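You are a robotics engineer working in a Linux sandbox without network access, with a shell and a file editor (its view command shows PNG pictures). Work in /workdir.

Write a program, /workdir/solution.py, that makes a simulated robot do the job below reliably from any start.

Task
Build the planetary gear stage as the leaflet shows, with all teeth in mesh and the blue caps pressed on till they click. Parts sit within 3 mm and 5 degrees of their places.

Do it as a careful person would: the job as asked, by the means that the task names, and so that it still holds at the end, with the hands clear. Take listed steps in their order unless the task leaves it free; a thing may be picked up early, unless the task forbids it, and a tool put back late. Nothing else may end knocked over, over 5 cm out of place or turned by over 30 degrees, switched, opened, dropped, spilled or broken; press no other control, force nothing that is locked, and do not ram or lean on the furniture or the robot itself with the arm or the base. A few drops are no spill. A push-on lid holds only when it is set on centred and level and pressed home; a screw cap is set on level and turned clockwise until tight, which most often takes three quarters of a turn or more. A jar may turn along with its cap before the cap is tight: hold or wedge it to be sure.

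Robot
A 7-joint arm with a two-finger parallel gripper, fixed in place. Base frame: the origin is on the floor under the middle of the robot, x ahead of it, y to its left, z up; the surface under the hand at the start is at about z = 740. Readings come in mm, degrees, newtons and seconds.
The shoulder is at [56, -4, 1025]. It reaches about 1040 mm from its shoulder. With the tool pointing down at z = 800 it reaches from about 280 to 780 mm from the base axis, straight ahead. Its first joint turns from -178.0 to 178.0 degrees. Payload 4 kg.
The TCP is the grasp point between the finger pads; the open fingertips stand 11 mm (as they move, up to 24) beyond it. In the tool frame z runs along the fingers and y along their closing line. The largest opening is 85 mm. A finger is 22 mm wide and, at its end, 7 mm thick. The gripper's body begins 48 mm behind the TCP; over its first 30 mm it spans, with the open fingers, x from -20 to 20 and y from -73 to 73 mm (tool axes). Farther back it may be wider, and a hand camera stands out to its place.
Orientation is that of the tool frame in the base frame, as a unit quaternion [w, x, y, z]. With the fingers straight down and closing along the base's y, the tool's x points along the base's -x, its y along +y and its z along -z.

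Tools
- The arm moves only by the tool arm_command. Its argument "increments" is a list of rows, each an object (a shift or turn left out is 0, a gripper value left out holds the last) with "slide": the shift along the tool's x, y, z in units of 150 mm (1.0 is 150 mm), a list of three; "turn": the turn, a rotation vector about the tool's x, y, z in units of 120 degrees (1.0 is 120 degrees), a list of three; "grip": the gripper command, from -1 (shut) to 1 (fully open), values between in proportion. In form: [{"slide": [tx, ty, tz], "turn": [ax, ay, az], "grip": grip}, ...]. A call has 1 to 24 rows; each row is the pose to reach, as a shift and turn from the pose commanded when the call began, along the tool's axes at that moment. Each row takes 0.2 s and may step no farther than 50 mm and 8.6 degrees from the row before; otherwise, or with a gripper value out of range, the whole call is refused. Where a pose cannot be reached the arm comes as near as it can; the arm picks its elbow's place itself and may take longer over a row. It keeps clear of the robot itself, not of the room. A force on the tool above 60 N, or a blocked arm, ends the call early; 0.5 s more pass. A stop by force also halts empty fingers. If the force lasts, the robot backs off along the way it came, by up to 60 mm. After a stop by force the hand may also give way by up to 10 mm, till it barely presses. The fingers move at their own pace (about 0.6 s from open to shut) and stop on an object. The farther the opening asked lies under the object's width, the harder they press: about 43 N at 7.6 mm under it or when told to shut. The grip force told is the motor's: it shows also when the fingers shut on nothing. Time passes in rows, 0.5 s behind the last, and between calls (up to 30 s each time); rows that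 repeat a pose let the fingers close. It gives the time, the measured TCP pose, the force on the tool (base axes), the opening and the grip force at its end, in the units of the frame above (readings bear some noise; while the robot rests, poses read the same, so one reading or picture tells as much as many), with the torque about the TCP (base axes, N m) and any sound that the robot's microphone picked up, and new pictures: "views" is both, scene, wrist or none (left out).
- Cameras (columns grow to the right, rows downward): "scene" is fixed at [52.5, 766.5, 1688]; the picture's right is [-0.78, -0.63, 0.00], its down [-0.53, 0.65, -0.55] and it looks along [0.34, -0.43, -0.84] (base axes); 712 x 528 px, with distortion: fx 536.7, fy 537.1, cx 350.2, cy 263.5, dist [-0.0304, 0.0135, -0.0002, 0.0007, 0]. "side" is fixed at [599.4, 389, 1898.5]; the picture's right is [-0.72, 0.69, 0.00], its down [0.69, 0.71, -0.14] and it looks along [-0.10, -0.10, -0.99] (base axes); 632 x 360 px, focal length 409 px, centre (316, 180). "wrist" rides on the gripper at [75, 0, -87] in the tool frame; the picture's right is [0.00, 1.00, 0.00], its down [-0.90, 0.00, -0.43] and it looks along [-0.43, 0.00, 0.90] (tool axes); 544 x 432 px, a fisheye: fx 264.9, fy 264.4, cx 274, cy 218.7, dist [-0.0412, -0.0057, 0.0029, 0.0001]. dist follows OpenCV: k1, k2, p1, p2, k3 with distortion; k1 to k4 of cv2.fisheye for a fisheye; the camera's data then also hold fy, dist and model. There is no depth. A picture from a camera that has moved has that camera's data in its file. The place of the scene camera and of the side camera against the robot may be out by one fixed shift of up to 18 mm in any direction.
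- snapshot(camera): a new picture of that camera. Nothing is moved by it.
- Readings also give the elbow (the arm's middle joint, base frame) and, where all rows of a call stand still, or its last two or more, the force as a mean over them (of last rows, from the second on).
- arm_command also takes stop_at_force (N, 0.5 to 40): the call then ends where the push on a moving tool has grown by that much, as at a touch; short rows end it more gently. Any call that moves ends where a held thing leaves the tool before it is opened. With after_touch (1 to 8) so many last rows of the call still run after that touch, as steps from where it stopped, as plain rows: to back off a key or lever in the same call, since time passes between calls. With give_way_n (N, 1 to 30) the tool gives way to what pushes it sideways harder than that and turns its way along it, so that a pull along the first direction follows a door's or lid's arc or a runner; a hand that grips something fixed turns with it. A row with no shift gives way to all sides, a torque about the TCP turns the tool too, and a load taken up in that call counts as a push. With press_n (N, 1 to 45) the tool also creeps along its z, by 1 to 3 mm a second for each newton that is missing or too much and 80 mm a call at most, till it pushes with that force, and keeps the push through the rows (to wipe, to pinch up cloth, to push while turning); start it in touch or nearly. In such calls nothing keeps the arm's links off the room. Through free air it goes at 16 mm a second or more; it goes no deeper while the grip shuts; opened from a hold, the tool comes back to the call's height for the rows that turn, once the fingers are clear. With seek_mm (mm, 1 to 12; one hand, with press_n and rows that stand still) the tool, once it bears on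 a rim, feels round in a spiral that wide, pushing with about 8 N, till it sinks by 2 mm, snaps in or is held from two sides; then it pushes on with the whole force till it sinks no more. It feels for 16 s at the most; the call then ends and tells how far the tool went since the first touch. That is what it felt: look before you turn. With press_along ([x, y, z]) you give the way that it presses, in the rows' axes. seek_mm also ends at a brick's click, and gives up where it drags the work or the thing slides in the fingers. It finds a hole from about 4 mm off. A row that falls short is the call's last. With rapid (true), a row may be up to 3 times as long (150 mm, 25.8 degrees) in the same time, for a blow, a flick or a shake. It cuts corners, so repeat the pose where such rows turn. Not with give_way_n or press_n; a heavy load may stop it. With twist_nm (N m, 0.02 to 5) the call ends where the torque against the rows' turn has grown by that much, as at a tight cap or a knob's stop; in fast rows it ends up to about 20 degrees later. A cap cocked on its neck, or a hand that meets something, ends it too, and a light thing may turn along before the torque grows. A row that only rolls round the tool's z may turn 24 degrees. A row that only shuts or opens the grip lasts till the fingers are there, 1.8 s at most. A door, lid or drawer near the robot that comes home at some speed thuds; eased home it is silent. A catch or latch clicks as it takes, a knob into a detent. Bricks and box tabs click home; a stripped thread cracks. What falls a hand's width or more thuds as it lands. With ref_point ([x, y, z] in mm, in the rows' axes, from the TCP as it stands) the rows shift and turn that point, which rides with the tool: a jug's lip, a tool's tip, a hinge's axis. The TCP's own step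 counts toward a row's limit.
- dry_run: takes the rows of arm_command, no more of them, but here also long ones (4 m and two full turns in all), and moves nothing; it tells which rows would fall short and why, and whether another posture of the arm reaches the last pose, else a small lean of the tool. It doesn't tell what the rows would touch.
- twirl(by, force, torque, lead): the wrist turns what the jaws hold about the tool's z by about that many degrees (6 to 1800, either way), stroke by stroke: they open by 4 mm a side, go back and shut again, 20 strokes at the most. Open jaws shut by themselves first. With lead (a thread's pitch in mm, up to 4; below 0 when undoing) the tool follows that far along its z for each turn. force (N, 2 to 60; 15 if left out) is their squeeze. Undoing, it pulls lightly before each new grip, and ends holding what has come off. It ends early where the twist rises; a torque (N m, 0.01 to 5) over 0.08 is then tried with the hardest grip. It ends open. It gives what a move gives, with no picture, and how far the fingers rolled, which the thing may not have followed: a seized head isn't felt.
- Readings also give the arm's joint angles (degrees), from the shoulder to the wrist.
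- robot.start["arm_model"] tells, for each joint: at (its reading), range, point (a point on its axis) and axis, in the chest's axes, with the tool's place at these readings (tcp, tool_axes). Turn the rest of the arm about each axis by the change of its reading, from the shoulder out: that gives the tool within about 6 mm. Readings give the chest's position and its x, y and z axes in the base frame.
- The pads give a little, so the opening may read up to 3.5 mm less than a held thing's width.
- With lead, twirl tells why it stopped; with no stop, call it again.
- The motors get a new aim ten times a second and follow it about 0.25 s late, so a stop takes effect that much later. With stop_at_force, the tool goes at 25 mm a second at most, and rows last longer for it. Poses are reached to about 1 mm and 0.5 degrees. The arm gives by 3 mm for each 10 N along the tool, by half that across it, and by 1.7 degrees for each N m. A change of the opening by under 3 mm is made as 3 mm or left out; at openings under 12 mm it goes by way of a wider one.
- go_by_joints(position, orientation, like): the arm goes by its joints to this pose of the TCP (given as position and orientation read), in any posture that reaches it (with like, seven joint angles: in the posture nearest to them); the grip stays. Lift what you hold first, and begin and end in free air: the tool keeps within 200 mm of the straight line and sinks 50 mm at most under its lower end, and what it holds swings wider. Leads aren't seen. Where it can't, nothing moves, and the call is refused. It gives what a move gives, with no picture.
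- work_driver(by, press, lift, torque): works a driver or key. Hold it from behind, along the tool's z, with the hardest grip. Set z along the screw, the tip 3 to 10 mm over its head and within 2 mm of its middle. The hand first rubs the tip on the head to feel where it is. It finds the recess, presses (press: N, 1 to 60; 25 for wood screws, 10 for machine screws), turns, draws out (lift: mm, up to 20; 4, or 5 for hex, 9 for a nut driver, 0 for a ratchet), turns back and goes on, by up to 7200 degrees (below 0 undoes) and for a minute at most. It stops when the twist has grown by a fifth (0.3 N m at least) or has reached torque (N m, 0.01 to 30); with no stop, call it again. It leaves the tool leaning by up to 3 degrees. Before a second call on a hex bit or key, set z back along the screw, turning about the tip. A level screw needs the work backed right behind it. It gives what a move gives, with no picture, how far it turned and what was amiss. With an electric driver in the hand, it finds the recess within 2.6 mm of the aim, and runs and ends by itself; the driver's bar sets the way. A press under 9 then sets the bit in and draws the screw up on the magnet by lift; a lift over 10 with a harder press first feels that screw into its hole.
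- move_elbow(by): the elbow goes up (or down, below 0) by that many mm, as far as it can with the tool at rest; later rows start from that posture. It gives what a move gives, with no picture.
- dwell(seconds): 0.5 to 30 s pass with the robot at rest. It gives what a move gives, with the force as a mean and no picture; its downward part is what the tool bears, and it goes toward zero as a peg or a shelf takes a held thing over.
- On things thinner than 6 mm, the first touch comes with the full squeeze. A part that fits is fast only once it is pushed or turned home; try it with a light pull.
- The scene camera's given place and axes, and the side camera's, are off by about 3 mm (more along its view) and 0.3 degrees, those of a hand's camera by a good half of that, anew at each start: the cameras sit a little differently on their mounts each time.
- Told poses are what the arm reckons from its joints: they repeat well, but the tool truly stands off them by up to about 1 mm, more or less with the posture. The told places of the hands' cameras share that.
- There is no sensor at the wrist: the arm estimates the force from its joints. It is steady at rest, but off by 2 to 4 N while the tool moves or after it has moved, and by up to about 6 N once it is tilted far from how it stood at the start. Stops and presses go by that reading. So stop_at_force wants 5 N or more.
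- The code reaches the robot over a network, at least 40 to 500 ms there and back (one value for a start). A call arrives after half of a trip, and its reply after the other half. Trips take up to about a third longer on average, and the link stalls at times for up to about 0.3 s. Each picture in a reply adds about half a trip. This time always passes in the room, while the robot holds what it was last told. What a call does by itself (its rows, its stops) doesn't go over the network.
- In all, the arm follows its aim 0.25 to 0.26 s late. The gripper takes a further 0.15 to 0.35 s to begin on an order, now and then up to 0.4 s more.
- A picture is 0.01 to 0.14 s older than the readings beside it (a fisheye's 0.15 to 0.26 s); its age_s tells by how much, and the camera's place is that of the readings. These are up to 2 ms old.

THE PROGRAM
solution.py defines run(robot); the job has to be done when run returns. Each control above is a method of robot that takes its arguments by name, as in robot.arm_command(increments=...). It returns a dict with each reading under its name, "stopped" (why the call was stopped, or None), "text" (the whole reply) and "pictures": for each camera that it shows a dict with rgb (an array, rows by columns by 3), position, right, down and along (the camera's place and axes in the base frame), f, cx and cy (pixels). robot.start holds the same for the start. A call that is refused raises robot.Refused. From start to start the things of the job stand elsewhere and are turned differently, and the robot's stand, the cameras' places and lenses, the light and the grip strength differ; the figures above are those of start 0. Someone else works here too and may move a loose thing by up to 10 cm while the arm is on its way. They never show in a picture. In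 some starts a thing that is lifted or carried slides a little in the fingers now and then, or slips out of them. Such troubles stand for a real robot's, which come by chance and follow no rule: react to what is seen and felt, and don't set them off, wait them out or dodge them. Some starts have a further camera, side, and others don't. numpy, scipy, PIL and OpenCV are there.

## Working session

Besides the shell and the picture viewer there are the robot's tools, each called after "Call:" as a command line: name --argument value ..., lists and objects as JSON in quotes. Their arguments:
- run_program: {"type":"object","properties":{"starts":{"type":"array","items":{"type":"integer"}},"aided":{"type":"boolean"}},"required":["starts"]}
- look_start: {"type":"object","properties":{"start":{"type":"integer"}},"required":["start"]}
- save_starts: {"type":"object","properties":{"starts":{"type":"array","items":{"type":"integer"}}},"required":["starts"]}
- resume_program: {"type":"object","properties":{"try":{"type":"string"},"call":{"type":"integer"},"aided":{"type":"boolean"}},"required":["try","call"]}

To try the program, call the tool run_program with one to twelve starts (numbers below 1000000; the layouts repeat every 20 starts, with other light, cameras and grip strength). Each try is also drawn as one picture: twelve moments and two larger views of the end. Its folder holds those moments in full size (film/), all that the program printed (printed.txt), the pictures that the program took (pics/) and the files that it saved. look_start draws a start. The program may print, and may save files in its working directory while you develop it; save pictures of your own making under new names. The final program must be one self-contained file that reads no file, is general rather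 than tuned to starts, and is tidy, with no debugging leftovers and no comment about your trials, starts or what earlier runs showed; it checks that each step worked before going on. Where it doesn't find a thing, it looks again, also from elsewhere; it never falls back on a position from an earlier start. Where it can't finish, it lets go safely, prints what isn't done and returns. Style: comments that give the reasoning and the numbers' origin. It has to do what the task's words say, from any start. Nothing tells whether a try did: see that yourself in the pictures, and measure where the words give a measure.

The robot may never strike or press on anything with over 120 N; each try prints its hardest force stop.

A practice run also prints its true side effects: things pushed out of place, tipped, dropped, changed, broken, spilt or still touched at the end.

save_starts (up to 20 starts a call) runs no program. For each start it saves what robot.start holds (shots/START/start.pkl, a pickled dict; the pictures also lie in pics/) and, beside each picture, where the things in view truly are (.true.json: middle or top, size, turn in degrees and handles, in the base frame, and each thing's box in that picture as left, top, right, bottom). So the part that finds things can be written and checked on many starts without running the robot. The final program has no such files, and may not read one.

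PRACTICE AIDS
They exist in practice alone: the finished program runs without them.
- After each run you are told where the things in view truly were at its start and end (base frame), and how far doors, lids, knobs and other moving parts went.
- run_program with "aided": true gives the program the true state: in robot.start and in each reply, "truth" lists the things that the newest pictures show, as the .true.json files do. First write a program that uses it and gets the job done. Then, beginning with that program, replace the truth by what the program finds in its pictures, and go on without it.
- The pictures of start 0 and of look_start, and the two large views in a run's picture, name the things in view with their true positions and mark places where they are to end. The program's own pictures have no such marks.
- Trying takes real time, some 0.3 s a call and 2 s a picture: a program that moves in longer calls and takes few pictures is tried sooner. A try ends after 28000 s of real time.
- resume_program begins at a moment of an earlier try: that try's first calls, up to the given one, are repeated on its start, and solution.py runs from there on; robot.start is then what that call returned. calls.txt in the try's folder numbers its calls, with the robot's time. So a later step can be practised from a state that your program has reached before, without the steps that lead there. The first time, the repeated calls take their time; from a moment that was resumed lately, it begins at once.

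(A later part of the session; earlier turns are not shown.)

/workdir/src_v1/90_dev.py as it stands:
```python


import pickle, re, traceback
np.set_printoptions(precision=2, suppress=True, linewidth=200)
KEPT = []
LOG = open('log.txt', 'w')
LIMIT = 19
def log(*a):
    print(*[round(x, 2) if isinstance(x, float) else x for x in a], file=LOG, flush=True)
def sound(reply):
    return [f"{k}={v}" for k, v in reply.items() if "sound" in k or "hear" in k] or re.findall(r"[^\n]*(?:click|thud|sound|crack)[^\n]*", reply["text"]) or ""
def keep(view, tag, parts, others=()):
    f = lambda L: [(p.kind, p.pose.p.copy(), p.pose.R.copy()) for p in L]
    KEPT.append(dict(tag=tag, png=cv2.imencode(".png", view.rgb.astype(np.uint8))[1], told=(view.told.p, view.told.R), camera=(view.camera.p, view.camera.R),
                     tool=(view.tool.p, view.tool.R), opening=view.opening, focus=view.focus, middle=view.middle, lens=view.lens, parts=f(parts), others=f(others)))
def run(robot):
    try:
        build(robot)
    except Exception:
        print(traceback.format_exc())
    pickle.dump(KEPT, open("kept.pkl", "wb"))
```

```bash
cd /workdir; cat src/70_job.py src/90_dev.py
```

```text
# ------------------------------------------------------------------------------------------ the job

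# The leaflet's steps.  pin: which of the carrier's four, or None for its middle.  seat: the height of
# the part's foot above the bench when it is home.  entry: the height at which it first meets the stack.
Step = collections.namedtuple("Step", "kind pin seat entry")
STEPS = [Step("bearing", None, 14, 20), Step("sun", None, 14, 25),
         *[Step("bush", pin, 20, 66) for pin in range(4)], *[Step("planet", pin, 26, 66) for pin in range(4)],
         Step("ring", None, 26, 66), Step("plate", None, 51, 89), *[Step("cap", pin, 57, 66) for pin in range(4)],
         Step("bearing", None, 63, 89), Step("hub", None, 74, 89), Step("star", None, 91, 103)]
KEYED = ("planet", "ring", "plate", "star")     # these go home only at the right turn
HOME = 3.5          # a part that catches stops at least 6 mm above its seat; one that is home, within 2 mm
ATTEMPTS = 14       # for each step; standing a fallen part up takes up to three of them


class Builder(Handler):
    """Fits the parts."""

    def fitted(self, kind):
        return [part for part in self.stack if part.kind == kind]

    def pin_angle(self, pin):
        return self.carrier.pose.yaw + 90 * pin

    def seat(self, step):
        """The pose in which the part of this step sits, with its teeth in the gaps of those already there."""
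        p = self.carrier.pose.place(UP * step.seat + (0 if step.pin is None else PINS[step.pin]))
        yaw = self.carrier.pose.yaw
        if step.kind == "planet":
            # With a sun tooth pointing at the pin, a planet's gap points back; from there they roll as 12 to 16.
            angle = self.pin_angle(step.pin)
            yaw = angle + 180 + 180 / 16 - wrap(self.fitted("sun")[0].pose.yaw - angle, 30) * 12 / 16
        elif step.kind == "ring":
            # Each planet's outer tooth asks for a gap of the ring; they roll as 16 to 44.
            gaps = np.array([self.pin_angle(pin) + wrap(planet.pose.yaw - self.pin_angle(pin), 22.5) * 16 / 44
                             for pin, planet in enumerate(self.fitted("planet"))])
            yaw = gaps[0] + np.mean(wrap(gaps - gaps[0], 360 / 44))
        elif step.kind == "star":
            yaw = self.fitted("hub")[0].pose.yaw + 30       # a jaw stands between two arms
        return upright(p, yaw)

    def approaches(self, part, step, sides=(1, -1), leans=(0, 2, 4, 6, 8)):
        """The grasps in which the hand can bring the part to its seat, the best first."""
        seat, grip = self.seat(step), FIT_GRIPS[step.kind]
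        if step.pin is not None:        # the camera outside, where the sun's shaft hides nothing
            headings = self.pin_angle(step.pin) + np.array([0, 10, -10, 20, -20, 35, -35, 180])
        elif step.kind == "star":
            headings = seat.yaw + grip.phase + np.arange(0, 360, 60)
        else:                           # the fingers between the pins
            headings = self.carrier.pose.yaw + 45 + np.arange(0, 360, 90)
        options = []
        for (rank, heading), lean, side in itertools.product(enumerate(headings), leans, sides):
            grasp = Grasp(grip, heading, lean, side)
            p = grasp_point(part, seat, grasp)
            slack = part.shape.period / 2 if step.kind in ("planet", "ring") else 0     # for turning into mesh
            if all(reachable(p + UP * up, heading + turn, lean) for up in (0, 115 - step.seat) for turn in (-slack, slack)):
                turn = heading_at(p, heading) - bearing_of(p)
                options.append((lean + (abs(turn) / 90 if step.pin is None else rank / 2),
                                grasp._replace(heading=heading_at(p, heading))))
        return [grasp for _, grasp in sorted(options, key=lambda option: option[0])]

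    def see_held(self, view):
        """Measures the part in the fingers.  One that has slid or sagged is set down, to be taken anew."""
        part, tool = self.held, view.tool
        # Only the ring, held at one side, sags: by 1.5 degrees when all is well.
        sags = np.sign(self.in_hand.p[1]) * np.array([1.5, 5, 9]) if part.kind == "ring" else [0]
        tried = []
        for slide, sag in itertools.product(range(0, 15, 2), sags):
            guess = Part(part.kind, tool @ Pose(UP * slide) @ turning(UP * 18, [sag, 0, 0]) @ self.in_hand)
            tried.append((search(view, [guess], 0.8, 4) - 0.01 * slide, slide, abs(sag), guess))
        support, slide, sag, seen = max(tried, key=lambda entry: entry[0])
        give = 1.5 * bool(sag)
        share = refine([view], [seen], (1, 1, 1, give, give, 3))
        measured = tool.inverse() @ seen.pose
        log("  held", measured.p - self.in_hand.p, spin_of(measured.R @ self.in_hand.R.T), slide, sag, support, share, np.array([t[0] for t in tried[:8]]), nearest_truth(self.arm, seen))  # DEV
        keep(view, "held", [seen], self.stack, extra=dict(in_hand=(self.in_hand.p.copy(), self.in_hand.R)))  # DEV
        if slide > 2 or sag > 2:
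            raise Mishap(f"the {part.kind} has slid in the fingers")
        part.pose = tool @ self.in_hand
        if support > 0.25:      # its height is known better from how it was taken
            part.pose = upright(raised(seen.pose.p, part.pose.p[2]), seen.pose.yaw)
            self.in_hand = tool.inverse() @ part.pose

    def insert(self, step):
        """Brings the held part to its seat, presses it home and lets go."""
        arm, part = self.arm, self.held
        grasps = self.approaches(part, step, [-1 if self.in_hand.p[1] > 20 else 1], [round(arm.lean / 2) * 2])
        if not grasps:
            raise Mishap("the seat is out of reach in this grasp")
        _, heading, lean, _ = grasps[0]

        def over_seat(up, turn=0.0):
            seat = self.seat(step)
            if step.kind in KEYED:
                turn += wrap(seat.yaw - (Pose(seat.p, hand_axes(heading, lean)) @ self.in_hand).yaw, part.shape.period)
            return self.carry_point(seat.p + UP * up, heading + turn, lean), heading + turn, lean

        def height():
            return arm.tool.p[2] - over_seat(0)[0][2]

        entry = step.entry - step.seat
        self.travel(*over_seat(entry + 9))
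        if arm.feel(over_seat(entry + 9), 12, look=True) and height() > entry + 12:
            raise Mishap(f"the {part.kind} touched something on its way")
        # One picture shows both part and stack, so the arm's own error drops out.
        view = self.view()
        self.see_held(view)
        if not self.see_stack(view, [part]):
            self.find_carrier()
            raise Mishap("the carrier was not where it had been")
        arm.sounds = ""
        arm.feel(over_seat(entry + 4), 10)
        for _ in range(3):
            arm.feel(over_seat(-3), 10)
            if height() > HOME and step.kind in KEYED and height() < entry - 4:
                # It is on its pin and rests tooth on tooth: turned to and fro by half a tooth, it drops in.
                sway = part.shape.period / 4 if step.kind != "plate" else 6
                arm.send([(raised(p, arm.aim.p[2]), *rest) for p, *rest in
                          (over_seat(0, sway * math.sin(k * math.pi / 8)) for k in range(1, 17))], press_n=8)
            if height() > HOME:
                arm.stay(6, press_n=25 if step.kind == "cap" else 14, seek_mm=3)
            if height() <= HOME:
                break
        if height() <= HOME:
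            arm.stay(5, press_n=32 if step.kind == "cap" else 20)
        log("  pressed", arm.tool.p - over_seat(0)[0], arm.sounds.split())  # DEV
        if height() > HOME:
            raise Mishap(f"the {part.kind} stopped {height():.0f} mm above its seat")
        self.let_go(2 if step.kind == "ring" else 3)
        part.pose = upright(self.seat(step).p, part.pose.yaw)

    def press_cap(self, step):
        """With the shut fingertips, harder than a cap's sides can be held; push fits take 30 N at the most."""
        arm, seat = self.arm, self.seat(step)
        _, heading, lean, _ = self.approaches(Part("cap", seat), step)[0]
        p = seat.p + UP * SHAPES["cap"].height - tip_length(0) * hand_axes(heading, lean)[:, 2]
        self.travel(p, heading, lean, opening=0)
        arm.feel((p - UP * 3, heading, lean), 10)
        arm.stay(8, press_n=38)
        log("  PRESS CAP", arm.tool.p - p, arm.sounds.split())  # DEV
        home = "snap" in arm.sounds or abs(arm.tool.p[2] - p[2]) < 1.5
        arm.back_off()
        return home

    def sits(self, part, step, rise=HOME):
        seat = self.seat(step)
        return (not part.lost and apart(part.pose.p, seat.p) < 2.5 and -HOME < part.pose.p[2] - seat.p[2] < rise
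                and part.pose.tilt < 150 / part.shape.radius)       # 2.6 mm at its rim

    def inspect(self, new=None):
        """An overhead look at the stack; measures the newest part, and the turn of the gears that show."""
        view, extra = self.overlook(), [new] if new else []
        before = self.carrier.pose
        if not self.see_stack(view, extra):
            self.find_carrier()
            view = self.overlook()
            self.see_stack(view, extra)
        if new:
            new.pose = self.carrier.pose @ before.inverse() @ new.pose
            was = new.pose  # DEV
            support = search(view, [new], 1.5, 180, self.stack)
            share = refine([view], [new], (1, 1, 1.5, 1, 1, 4), self.stack)
            log("  inspect", new.pose.p - was.p, new.pose.tilt, wrap(new.pose.yaw - was.yaw), support, share)  # DEV
            new.lost = support < 0.4
        for gear in self.fitted("sun") + self.fitted("planet") if not self.fitted("plate") else ():
            p = gear.pose.p
            search(view, [gear], 0.1, 180, self.stack + extra)
            refine([view], [gear], (1, 1, 0, 0, 0, 4), self.stack + extra)
            gear.pose = upright(p, gear.pose.yaw)
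        keep(view, "inspect", self.stack + extra)  # DEV
        return view, self.carrier.pose

    def next_part(self, kind):
        """A part that has fallen comes first, as it may lie in the way; else the one nearest to the carrier."""
        loose = [part for part in self.bench.parts if part.kind == kind and part not in self.stack]
        if not loose:
            loose = [Part(kind, upright(polar(450, bearing_of(self.carrier.pose.p), BENCH_Z)), lost=True)]
            self.bench.parts += loose
        return min(loose, key=lambda part: (self.stands(part) and not part.lost, apart(part.pose.p, self.carrier.pose.p)))

    def advance(self, step):
        """Does what the step needs next; tells whether it is done."""
        part, seat = self.next_part(step.kind), self.seat(step)
        if part.lost:
            self.find(part, seat.p + np.outer(np.arange(0, step.entry - step.seat + 4, 2), UP))
            if self.sits(part, step, 10 if step.kind == "cap" else HOME):      # it fell into its place
                if step.kind == "cap" and not self.press_cap(step):
                    part.lost = True
                    raise Mishap("the cap did not go home")
                part.pose = upright(self.seat(step).p, part.pose.yaw)
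                self.stack.append(part)
                self.last_sight = self.inspect()
                return True
            if apart(part.pose.p, self.carrier.pose.p) < 130:
                self.fetch(part)
                self.last_sight = self.inspect()
                return False
        grasps = self.approaches(part, step)
        if not grasps:
            raise GiveUp("the carrier is out of reach")
        if not (self.stands(part) and self.take(part, [grasps[0].grip], [grasps[0].lean])):
            self.fetch(part)
            return False
        self.insert(step)
        if step.kind == "cap" and "snap" not in self.arm.sounds and not self.press_cap(step):
            part.lost = True
            raise Mishap("the cap did not click")
        sight = self.inspect(part)
        if not self.sits(part, step):
            part.lost = True
            raise Mishap(f"the {part.kind} is not seen in its seat")
        part.pose = upright(self.seat(step).p, part.pose.yaw)
        self.stack.append(part)
        self.last_sight = sight
        return True

    def prepare(self):
        if not self.stack:
            self.survey()
        self.calibrate()
        self.last_sight = self.inspect()
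        return True

    def persist(self, action):
        """Repeats an action through mishaps till it reports that it is done."""
        for _ in range(ATTEMPTS):
            try:
                self.free_hand()
                if action():
                    return
            except (Mishap, self.arm.robot.Refused) as mishap:
                print(f"  {mishap}")
                log("  MISHAP", mishap, self.arm.reply["stopped"], self.arm.reply["clock"])  # DEV
        raise GiveUp("too many attempts")

    def withdraw(self):
        """Leaves nothing in the fingers and the hand well above the bench."""
        self.persist(lambda: self.travel(polar(450, bearing_of(self.arm.tool.p), 960), bearing_of(self.arm.tool.p), 0) or True)


def run(robot):
    builder, left = Builder(robot), list(STEPS)
    left = left[:LIMIT]  # DEV
    try:
        builder.persist(builder.prepare)
        while left:
            log("==", left[0].kind, left[0].pin, builder.arm.reply["clock"])  # DEV
            builder.persist(lambda: builder.advance(left[0]))
            left.pop(0)
        print("The gear stage is built.")
    except GiveUp as reason:
        print(f"Stopped because {reason}. Not fitted: {', '.join(step.kind for step in left)}.")
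    try:
        builder.withdraw()
    except GiveUp as reason:
        print(f"The hand could not be brought clear: {reason}.")


import pickle, re, traceback, time, random
np.set_printoptions(precision=2, suppress=True, linewidth=200)
KEPT = []
LOG = open('log.txt', 'w')
LIMIT = 19
DROPS = 0.0
NAMES={'planet carrier':'carrier','sealed bearing':'bearing','sun gear':'sun','bronze planet bush':'bush','planet gear':'planet','ring gear':'ring','carrier plate':'plate','coupling hub':'hub','red coupling star':'star','blue pin cap':'cap'}
def log(*a):
    print(*[round(float(x), 2) if isinstance(x, (float, np.floating)) else x for x in a], file=LOG, flush=True)
def truth(arm):
    t = arm.reply.get("truth") or []
    t = t["things"] if isinstance(t, dict) else t
    return [(NAMES[u["name"]], np.array(u["centre"]), u["tilt"], u["yaw"]) for u in t if u["name"] in NAMES]
def nearest_truth(arm, part):
    t = min((u for u in truth(arm) if u[0] == part.kind), key=lambda u: np.linalg.norm(u[1] - part.middle), default=None)
    return f"TRUE off {part.middle - t[1]} tilt {t[2]}" if t else ""
def trace(arm, p, options):
    if "press_n" in options or arm.reply["stopped"] or np.linalg.norm(arm.tool.p - p) > 5 or arm.reply.get("heard"):
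        log("    call", ",".join(k[:4] + str(v) for k, v in options.items()), arm.tool.p - p, np.array(arm.reply["force"]), (arm.reply["stopped"] or "")[11:48], arm.reply.get("heard") or "")
def keep(view, tag, parts, others=(), extra=None):
    f = lambda L: [(p.kind, p.pose.p.copy(), p.pose.R.copy()) for p in L]
    KEPT.append(dict(tag=tag, png=cv2.imencode(".png", view.rgb.astype(np.uint8))[1], camera=(view.camera.p, view.camera.R), extra=extra,
                     tool=(view.tool.p, view.tool.R), opening=view.opening, focus=view.focus, middle=view.middle, lens=view.lens, parts=f(parts), others=f(others)))
real_run = run
def run(robot):
    t0 = time.process_time()
    try:
        real_run(robot)
    except Exception:
        print(traceback.format_exc())
    log("cpu", time.process_time() - t0)
    pickle.dump(KEPT, open("kept.pkl", "wb"))
```

```bash
cd /workdir; cat runs/017_start7/log.txt | cut -c1-210
```

```text
detect 9 bearing:1.00 bush:0.98 plate:0.97 planet:0.95 planet:0.94 bush:0.93 planet:0.93 carrier:0.93 star:0.93 bush:0.92 cap:0.91 hub:0.90 cap:0.89 bush:0.89 bearing:0.88 planet:0.87 cap:0.87 cap:0.86 sun:0.85
  carrier [-0.54  1.01  0.  ] 0.93
calib 0.9 [ 0.1  -0.41] [ 74.31  -0.49 -86.91] [-0.07  0.13  0.11] [601.76 421.13 740.22] -32.89
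  stack [ 0.27 -0.22 -0.  ] -0.03 0.91
== bearing None 107.8
  grasp bearing range 432 tilt 0 room 37.2 turn 0 lean 0 (35, 6.5)
  see [0.76 0.11 0.22] -0.01 0.99 1.0
  grasp bearing range 433 tilt 0 room 38.1 turn 0 lean 0 (35, 6.5)
  see [-0.14  0.26 -0.56] -0.04 0.94 0.97
  in hand [-0.3   0.02 29.95] 34.8 32.1
  held [ 0.13  0.1  -0.34] [ 0.   -0.   -0.01] 0 0 0.9 0.85 [ 0.9   0.87  0.23 -0.12 -0.09 -0.06 -0.03 -0.03] TRUE off [ 0.14 -0.39 -0.11] tilt 0
  stack [-0.11 -0.06  0.  ] 0.03 0.74
    call pres20 [0.33 0.42 2.33] [-6.7 -4.  18.9]  
  pressed [ 0.33  0.42 -0.67] []
    call  [  0.   -1.2 -13.3] [1.  1.9 0.8]  
  stack [ 0.18  0.11 -0.  ] -0.06 0.91
  inspect [ 0.32  0.2  -1.86] 0.07 0.0 0.9 1.0
== sun None 139.3
  grasp sun range 670 tilt 0 room 38.2 turn 0 lean 0 (15, 52)
  see [0.2  0.47 0.22] -0.01 0.98 0.99
  grasp sun range 670 tilt 0 room 38.0 turn 0 lean 0 (15, 52)
  see [-0.05  0.27 -0.19] 0.07 0.96 0.93
  in hand [ 0.08 -0.1  76.37] 14.3 31.6
  held [-0.14  0.03 -0.01] [-0.   -0.   -0.13] 0 0 0.71 0.74 [ 0.71  0.68  0.35  0.08 -0.01  0.11  0.16  0.16] TRUE off [ 0.07 -0.25 -0.36] tilt 0
  stack [-0.1  -0.13  0.  ] -0.0 0.83
    call pres20 [0.84 0.73 3.21] [-2.7 -0.8 17.3]  
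  pressed [0.84 0.73 0.21] []
    call  [ -1.3  -0.5 -14.8] [1.5 0.9 0.3]  
  stack [ 0.15 -0.03 -0.  ] -0.04 0.86
  inspect [ 0.19  0.2  -1.58] 0.17 -0.62 0.74 0.9
== bush 0 169.5
  grasp bush range 470 tilt 0 room 32.3 turn 0 lean 0 (16, 14)
  see [ 0.34 -0.56  0.22] 0.0 0.85 0.74
  grasp bush range 470 tilt 0 room 32.5 turn 0 lean 0 (16, 14)
  see [-0.22  0.42  0.11] 0.0 0.89 0.67
  in hand [-0.49 -0.11 38.07] 15.6 32.2
  held [-0.24  0.08  0.51] [ 0.  0. -0.] 0 0 0.75 0.76 [ 0.75  0.73 -0.02 -0.3  -0.29 -0.32 -0.29 -0.15] TRUE off [ 0.47 -0.23  0.27] tilt 0
  stack [-0.18  0.59  0.  ] -0.0 0.84
    call pres20 [ 0.11 -0.1   3.21] [-6.4 -5.2 19.6]  
  pressed [ 0.11 -0.1   0.21] []
    call  [ -0.2  -0.1 -14.2] [0.7 1.4 0.8]  
  stack [ 0.48 -0.68 -0.  ] -0.02 0.83
  inspect [ 0.71 -1.01 -0.58] 1.26 0.02 0.47 0.49
== bush 1 200.7
  grasp bush range 657 tilt 0 room 38.2 turn 0 lean 4 (16, 14)
  see [-0.12 -0.48  0.22] 0.0 0.88 0.78
  grasp bush range 657 tilt 0 room 37.8 turn 0 lean 4 (16, 14)
  see [-0.08  0.19 -0.  ] -0.0 0.91 0.74
  in hand [-1.76  0.07 38.15] 15.6 32.2
  held [-0.16  0.02  0.37] [-0.    0.    0.01] 0 0 0.73 0.72 [ 0.73  0.7   0.17 -0.22 -0.23 -0.23 -0.27 -0.23] TRUE off [-0.22  0.17 -0.61] tilt 0
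  stack [-0.96  0.86 -0.  ] 0.03 0.83
    call pres20 [0.88 0.7  1.6 ] [-6.7 -4.6 17.4]  
  pressed [ 0.88  0.7  -1.4 ] []
    call  [  0.1  -0.1 -12.3] [0.3 1.2 5.4]  
  stack [ 0.95 -0.64 -0.  ] 0.07 0.78
  inspect [ 0.15  0.78 -1.02] 0.64 -0.04 0.48 0.34
== bush 2 231.9
  grasp bush range 605 tilt 0 room 46.8 turn 0 lean 0 (16, 14)
  see [ 0.14 -0.93  0.22] 0.0 0.88 0.82
  grasp bush range 605 tilt 0 room 47.1 turn 0 lean 0 (16, 14)
  see [-0.01  0.47 -0.44] -0.0 0.9 0.7
  in hand [-0.4   0.23 38.62] 15.6 31.6
  held [-0.1   0.03  0.17] [ 0.   -0.    0.03] 0 0 0.9 0.77 [ 0.9   0.87 -0.   -0.34 -0.33 -0.35 -0.32 -0.19] TRUE off [ 0.58 -0.45 -0.73] tilt 1
  stack [-0.59 -0.16  0.  ] -0.06 0.76
    call pres20 [0.24 0.12 2.16] [-4.8 -4.  19. ]  
  pressed [ 0.24  0.12 -0.84] []
    call  [ -0.1  -1.  -13.7] [1.7 1.1 0.7]  
  stack [ 0.42  0.07 -0.  ] 0.01 0.74
  inspect [-0.71 -0.16 -0.5 ] 0.8 -0.04 0.51 0.44
== bush 3 267.8
  grasp bush range 821 tilt 0 room 100.8 turn 0 lean 21 (16, 8)
  see [-0.32  0.74  0.22] 0.0 0.89 0.74
  grasp bush range 821 tilt 0 room 100.8 turn 0 lean 21 (16, 8)
  see [-0.03 -0.1  -0.04] 0.0 0.91 0.75
  in hand [-7.46  0.12 34.02] 15.6 31.8
  SET DOWN bush [679.66 137.38 774.14] turn 0 lean 21 True
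    call stop6 [0.34 0.52 4.36] [0.9 0.5 2.3] row 18: the force on the tool changed 
  grasp bush range 640 tilt 0 room 58.5 turn 0 lean 0 (16, 14)
  see [ 0.23 -0.05 -0.  ] 0.0 0.89 0.78
  grasp bush range 641 tilt 0 room 58.5 turn 0 lean 0 (16, 14)
  see [ 0.   -0.12 -0.39] 0.0 0.9 0.72
  in hand [ 0.25 -0.45 37.97] 15.6 32.4
  held [-0.36  0.15  0.33] [ 0.   -0.   -0.03] 0 0 0.65 0.62 [ 0.65  0.56 -0.05 -0.22 -0.21 -0.24 -0.25 -0.17] TRUE off [-0.13  0.02 -0.35] tilt 1
  stack [-0.36  0.24  0.  ] -0.03 0.62
    call pres20 [0.69 1.03 1.11] [-5.  -2.5 18.3]  
  pressed [ 0.69  1.03 -1.89] []
    call  [ -0.4  -1.6 -12.1] [0.3 0.8 2.7]  
  stack [ 0.24 -0.14 -0.  ] -0.02 0.7
  inspect [-0.86 -1.03 -0.5 ] 0.21 0.0 0.42 0.52
== planet 0 332.0
  grasp planet range 541 tilt 0 room 29.4 turn 0 lean 0 (26, 15.5)
  see [0.12 0.9  0.22] 0.52 0.97 0.98
  grasp planet range 541 tilt 0 room 30.2 turn 0 lean 0 (26, 15.5)
  see [-0.12  0.1   0.15] 0.11 0.89 0.92
  in hand [-0.26 -0.42 39.13] 25.2 31.6
  held [ 1.29  0.14 -1.24] [ 0.01 -0.    0.57] 0 0 0.62 0.74 [ 0.62  0.6   0.41  0.03 -0.18 -0.26 -0.3  -0.35] TRUE off [ 0.46 -0.66  2.01] tilt 1
  stack [-0.22  0.45  0.  ] 0.05 0.67
    call pres20 [0.95 0.02 2.64] [-4.  -3.5 18.3]  
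  pressed [ 0.95  0.02 -0.36] []
    call  [ -1.2   -0.75 -13.05] [0.8 0.9 1.6]  
  stack [-0.03 -0.41 -0.  ] 0.09 0.63
  inspect [ 0.13  0.34 -1.41] 0.38 -2.57 0.73 0.82
== planet 1 366.4
  grasp planet range 801 tilt 0 room 51.7 turn 0 lean 18 (44, 2)
  see [0.35 0.47 0.22] 1.25 0.97 0.97
  grasp planet range 802 tilt 0 room 52.1 turn 0 lean 18 (44, 2)
  see [-0.16  0.1  -0.85] 0.02 0.9 0.94
  in hand [-4.84 -0.06 25.79] 44.5 32.0
  SET DOWN planet [303.65 588.23 766.25] turn 0 lean 18 True
    call stop6 [0.45 0.37 3.25] [1.7 0.  0.2] row 18: the force on the tool changed 
  grasp planet range 641 tilt 0 room 62.1 turn 0 lean 4 (26, 15.5)
  see [ 0.56 -0.18 -0.  ] -0.13 0.97 0.98
  grasp planet range 641 tilt 0 room 61.7 turn 0 lean 4 (26, 15.5)
  see [-0.25  0.09 -0.21] 0.04 0.88 0.91
  in hand [-1.86  0.23 40.26] 25.2 32.2
  held [ 0.63  0.07 -0.66] [ 0.03  0.   -0.48] 0 0 0.48 0.69 [ 0.48  0.45  0.28 -0.05 -0.16 -0.18 -0.24 -0.23] TRUE off [0.43 0.13 1.11] tilt 0
  stack [-0.42  0.39  0.  ] 0.1 0.79
    call pres20 [1.42 0.91 2.29] [-3.5 -4.4 17.5]  
  pressed [ 1.42  0.91 -0.71] []
    call  [ -0.75  -0.35 -13.45] [ 1.2  1.2 -0.6] row 2: the held thing left the tool;  
  stack [ 0.92 -0.39 -0.  ] -0.04 0.73
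  inspect [ 0.23 -0.02 -1.55] 0.22 0.68 0.75 0.79
== planet 2 427.6
  grasp planet range 658 tilt 0 room 43.8 turn 0 lean 0 (26, 15.5)
  see [ 1.08 -0.4   0.22] -1.5 0.97 0.97
  grasp planet range 658 tilt 0 room 43.7 turn 0 lean 0 (26, 15.5)
  see [-0.43  0.11 -0.38] -0.01 0.9 0.86
  in hand [-0.1   0.06 38.76] 25.2 31.7
  held [ 0.8  -0.   -0.91] [ 0.   -0.   -0.11] 0 0 0.69 0.73 [ 0.69  0.62  0.39 -0.01 -0.23 -0.26 -0.28 -0.28] TRUE off [-0.71  0.22  0.95] tilt 0
  stack [-0.71  0.24  0.  ] -0.02 0.68
    call pres20 [-0.03  0.65  2.12] [-4.  -5.4 17.8]  
  pressed [-0.03  0.65 -0.88] []
    call  [ -0.25  -1.05 -14.4 ] [ 1.4  2.8 -0.1]  
  stack [ 0.74 -0.27 -0.  ] -0.1 0.75
  inspect [-0.25  0.15 -1.74] 0.31 -0.35 0.74 0.74
== planet 3 465.3
  grasp planet range 582 tilt 0 room 51.3 turn 0 lean 0 (26, 15.5)
  see [-0.45 -0.11  0.22] 0.71 0.96 0.97
  grasp planet range 582 tilt 0 room 51.3 turn 0 lean 0 (26, 15.5)
  see [-0.35  0.05 -0.12] -0.01 0.87 0.9
  in hand [ 0.36  0.25 40.1 ] 26.0 31.8
  held [ 0.81  0.09 -0.96] [-0.   -0.    0.18] 0 0 0.57 0.67 [ 0.57  0.5   0.32 -0.01 -0.17 -0.23 -0.22 -0.21] TRUE off [ 0.08 -0.27  0.76] tilt 0
  stack [-0.18  0.42  0.  ] -0.01 0.75
    call stop10 [-0.12 -0.17 14.28] [-0.3  1.   0.1] row 14: the force on the tool changed 
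    call pres8 [ -0.42   0.03 -11.7 ] [-3.7 -4.2  6.9]  
    call pres20 [ 0.4  0.6 -1.5] [-4.8 -5.6 17. ]  
  pressed [-0.02  0.63 -1.92] []
    call  [ -0.4   -0.85 -12.  ] [2.8 0.4 1. ]  
  stack [ 0.14 -0.49 -0.  ] 0.07 0.7
  inspect [ 0.05  0.31 -1.03] 0.13 -0.04 0.58 0.7
== ring None 511.7
  grasp ring range 701 tilt 0 room 34.0 turn 0 lean 0 (14, 5)
  see [-0.77  0.33  0.22] -0.7 0.92 0.96
  grasp ring range 701 tilt 0 room 34.7 turn 0 lean 0 (14, 5)
  see [ 0.    0.34 -0.48] -0.05 0.85 0.91
  in hand [ -0.57 -59.07  28.97] 12.7 31.4
  held [-1.28  0.28  1.59] [-1.61 -0.22 -1.94] 0 1.5 0.84 0.86 [0.84 0.31 0.44 0.64 0.2  0.26 0.33 0.19] TRUE off [-0.24 -0.31 -0.56] tilt 2
  stack [-0.21  0.58  0.  ] -0.0 0.71
    call pres20 [0.58 0.06 2.61] [-1.5 -1.2 14.5]  
  pressed [ 0.58  0.06 -0.39] []
    call  [ 1.8 -1.6 -4.6] [-0.7 -2.  10.3]  
    call  [-2.2  2.1 -7.8] [2.  1.  0.1]  
  stack [ 0.05 -0.22 -0.  ] 0.11 0.7
  inspect [ 0.54 -1.38  2.11] 2.44 -0.33 0.59 0.55
  MISHAP the ring is not seen in its seat None 545.3
  stack [ 0.03  0.15 -0.  ] 0.24 0.76
    finalist [602.76 420.44 774.22] 0 0.66 2836.0
    finalist [602.24 421.07 778.67] 6 0.44 2852.0
    finalist [602.58 421.26 782.12] 12 0.36 2808.0
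    finalist [603.04 421.17 785.3 ] 14 0.31 2856.0
    finalist [601.54 419.59 787.13] 14 0.3 2860.0
    finalist [602.31 420.89 794.17] 22 0.25 2864.0
    finalist [601.83 421.08 785.52] 35 0.21 2156.0
    finalist [600.18 423.29 773.63] 36 0.21 2026.0
  FIND ring [601.55 421.02 785.22] 40 -> [602.76 420.44 774.22] 0 0.66 TRUE off [ 0.76 -0.56  0.22] tilt 0
  stack [ 0.27 -0.47 -0.  ] 0.01 0.66
== plate None 598.2
  grasp plate range 514 tilt 0 room 79.6 turn -29 lean 0 (44, 8)
  see [-0.03  0.9   0.22] -0.07 0.97 0.99
  grasp plate range 514 tilt 0 room 81.3 turn -29 lean 0 (44, 8)
  see [-0.27  0.09  0.03] 0.02 0.92 0.94
  in hand [-0.23  0.42 29.95] 43.9 31.7
  held [ 0.26  0.4  -0.02] [ 0.  -0.  -0.4] 0 0 0.79 0.76 [ 0.79  0.69  0.34  0.16 -0.   -0.13 -0.12 -0.13] TRUE off [-0.13 -0.14  0.17] tilt 0
  stack [-0.38  0.17 -0.  ] 0.03 0.58
    call pres20 [0.96 0.5  0.43] [-5.1 -4.4 16.2]  
  pressed [ 0.96  0.5  -2.57] []
    call  [ -1.3   -0.9  -19.25] [ 0.2 -0.1 -0.6] row 2: the held thing left the tool;  
  stack [ 0.13 -0.07 -0.  ] 0.08 0.62
  inspect [-0.18  0.29 -0.57] 0.14 -2.01 0.66 0.72
== cap 0 633.2
  grasp cap range 521 tilt 0 room 48.7 turn 0 lean 0 (18, 3.5)
  see [0.37 0.99 0.22] 0.0 0.88 0.99
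  grasp cap range 522 tilt 0 room 48.0 turn 0 lean 0 (18, 3.5)
  see [-0.11 -0.02  0.19] -0.0 0.69 0.8
  in hand [-0.53 -0.15 27.49] 17.7 31.6
  held [-0.9   0.15 -0.05] [ 0.   -0.   -0.01] 0 0 0.46 0.65 [ 0.46  0.38  0.18 -0.03 -0.05 -0.08 -0.1  -0.13] 
  stack [ 0.05 -0.06  0.  ] -0.06 0.63
    call pres32 [-0.15  0.15 -1.01] [-11.2  -5.9  27.3]  snap
  pressed [-0.15  0.15 -4.01] ['snap']
    call  [ -0.2   -1.3  -21.35] [ 0.6  0.9 -0.8]  
  stack [ 0.43 -0.11  0.  ] 0.03 0.64
  inspect [ 0.1  -0.14 -1.36] 0.18 -0.0 0.84 0.81
== cap 1 667.3
  grasp cap range 649 tilt 0 room 25.0 turn 0 lean 4 (18, 3.5)
  see [ 0.29 -0.38  0.22] 0.0 0.88 0.98
  grasp cap range 649 tilt 0 room 23.6 turn 0 lean 4 (18, 3.5)
  see [-0.16 -0.09  0.95] 0.0 0.74 0.92
  in hand [-0.85 -0.03 28.14] 17.7 31.8
  held [0.35 0.05 0.24] [-0. -0.  0.] 0 0 0.29 0.57 [ 0.29  0.28  0.25  0.07 -0.05 -0.06 -0.08 -0.1 ] 
  stack [-0.92  0.58  0.  ] -0.05 0.63
    call pres32 [ 1.59  1.64 -0.85] [-6.9 -5.9 26.3]  snap
  pressed [ 1.59  1.64 -3.85] ['snap']
    call  [ -0.7    0.1  -21.95] [ 1.1  0.1 -0.7]  
  stack [ 0.68 -0.83 -0.  ] 0.04 0.66
  inspect [ 0.38  0.22 -1.71] 0.15 0.0 0.88 0.81
== cap 2 696.2
  grasp cap range 527 tilt 0 room 13.4 turn 0 lean 0 (18, 3.5)
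  see [0.3  0.11 0.22] 0.0 0.88 0.98
  grasp cap range 527 tilt 0 room 13.5 turn 0 lean 0 (18, 3.5)
  see [-0.13  0.17  0.29] -0.0 0.69 0.85
  in hand [ 0.54  0.08 26.79] 17.9 31.7
  held [-0.13 -0.04 -0.01] [-0. -0.  0.] 0 0 0.44 0.56 [ 0.44  0.42  0.31  0.12  0.01  0.   -0.   -0.01] 
  stack [-0.38  0.55  0.  ] -0.0 0.58
    call pres32 [ 0.12 -0.07 -0.11] [-7.8 -7.3 27.4]  snap
  pressed [ 0.12 -0.07 -3.11] ['snap']
    call  [ -0.65  -1.4  -20.55] [ 0.3  0.1 -1.3]  
  stack [ 0.11 -0.2   0.  ] 0.02 0.67
  inspect [-0.1   0.74 -1.27] 0.23 0.0 0.85 0.81
== cap 3 730.5
  grasp cap range 453 tilt 0 room 14.1 turn 0 lean 0 (18, 3.5)
  see [-0.05  0.13  0.22] 0.0 0.88 0.98
  grasp cap range 453 tilt 0 room 14.1 turn 0 lean 0 (18, 3.5)
  see [-0.14  0.09  0.29] -0.0 0.69 0.84
  in hand [ 0.37  0.02 27.29] 17.9 32.0
  held [-0.15 -0.04  0.13] [-0.  0.  0.] 0 0 0.33 0.48 [0.33 0.31 0.27 0.12 0.02 0.02 0.   0.01] 
  stack [-0.33 -0.05  0.  ] 0.11 0.59
    call pres32 [ 0.6   1.34 -0.51] [-8.3 -4.1 29.7]  snap
  pressed [ 0.6   1.34 -3.51] ['snap']
    call  [ -0.65  -0.7  -21.4 ] [ 0.5  1.9 -1.4]  
  stack [ 0.61 -0.25  0.  ] -0.08 0.64
  inspect [-0.39  0.07 -1.22] 0.34 -0.0 0.77 0.69
== bearing None 768.5
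  grasp bearing range 668 tilt 0 room 39.8 turn 0 lean 0 (35, 6.5)
  see [ 0.06 -1.19  0.22] 0.0 1.0 1.0
  grasp bearing range 668 tilt 0 room 40.1 turn 0 lean 0 (35, 6.5)
  see [ 0.07  0.33 -0.34] 0.0 1.0 0.99
  in hand [ 0.4   0.38 29.62] 34.8 31.6
  held [-0.22  0.09 -0.47] [-0.   -0.   -0.03] 0 0 0.98 0.94 [ 0.98  0.94  0.05 -0.22 -0.11 -0.08 -0.07 -0.08] TRUE off [0.03 0.39 0.54] tilt 0
  stack [-0.3   0.51 -0.  ] 0.0 0.68
    call pres20 [0.16 0.26 1.96] [-4.9 -2.7 19.4]  
  pressed [ 0.16  0.26 -1.04] []
    call  [ -0.25  -0.7  -15.05] [1.7 2.7 0.4] row 2: the held thing left the tool;  
  stack [ 0.56 -0.36  0.  ] -0.09 0.63
  inspect [-0.13  0.33 -1.56] 0.03 -0.01 0.91 0.87
== hub None 801.8
  grasp hub range 531 tilt 0 room 37.8 turn 0 lean 0 (40, 6)
  see [-0.31  0.33  0.22] 1.25 0.9 0.85
  grasp hub range 531 tilt 0 room 38.0 turn 0 lean 0 (40, 6)
  see [-0.06  0.21  0.27] 0.45 0.77 0.81
  in hand [-0.3  -0.13 28.81] 40.0 31.4
  held [-0.38 -0.02  0.25] [0.   0.   0.67] 0 0 0.47 0.4 [ 0.47  0.39  0.1  -0.08 -0.17 -0.2  -0.22 -0.27] TRUE off [-0.2  -0.11  0.55] tilt 0
  stack [-0.39  0.3  -0.  ] 0.05 0.66
    call pres20 [0.93 1.04 0.37] [-2.8 -1.5 18.4]  
  pressed [ 0.93  1.04 -2.63] []
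    call  [ -0.7  -0.9 -14.9] [ 0.6  2.6 -1.3]  
  stack [ 0.12 -0.38 -0.  ] -0.06 0.65
  inspect [ 0.05  0.32 -3.19] 0.3 -0.42 0.53 0.47
== star None 835.0
  grasp star range 809 tilt 0 room 35.1 turn -11 lean 18 (40, 1.5)
  see [0.14 0.69 0.22] -0.25 0.97 0.93
  grasp star range 810 tilt 0 room 35.1 turn -11 lean 18 (40, 1.5)
  see [0.05 0.31 0.22] 0.05 0.96 0.87
  in hand [-4.84  0.27 26.16] 39.5 31.7
  SET DOWN star [666.99 191.38 766.58] turn 0 lean 18 True
    call stop6 [0.11 0.02 3.62] [ 1.5  1.9 -1.2] row 18: the force on the tool changed 
  grasp star range 640 tilt 0 room 36.4 turn 0 lean 0 (40, 4)
  see [ 0.17 -0.04  0.  ] -0.43 0.97 0.94
  grasp star range 640 tilt 0 room 36.0 turn -0 lean 0 (40, 4)
  see [-0.07  0.27  0.12] 0.14 0.92 0.91
  in hand [-0.19  0.32 26.66] 39.5 31.1
  held [-0.04  0.14  0.11] [-0.    0.   -0.03] 0 0 0.81 0.82 [ 0.81  0.78  0.65  0.23 -0.06 -0.11 -0.15 -0.12] TRUE off [ 0.45  0.49 -0.02] tilt 0
  stack [-0.21  0.39  0.  ] 0.01 0.57
    call pres20 [1.   1.02 0.72] [-1.6 -2.1 17.4]  
  pressed [ 1.    1.02 -2.28] []
    call  [ -0.9  -1.  -15.2] [ 0.8  0.3 -0.6]  
  stack [ 0.33 -0.41 -0.  ] -0.0 0.66
  inspect [ 0.76  0.99 -0.33] 0.13 0.39 0.92 0.89
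cpu 210.89
```

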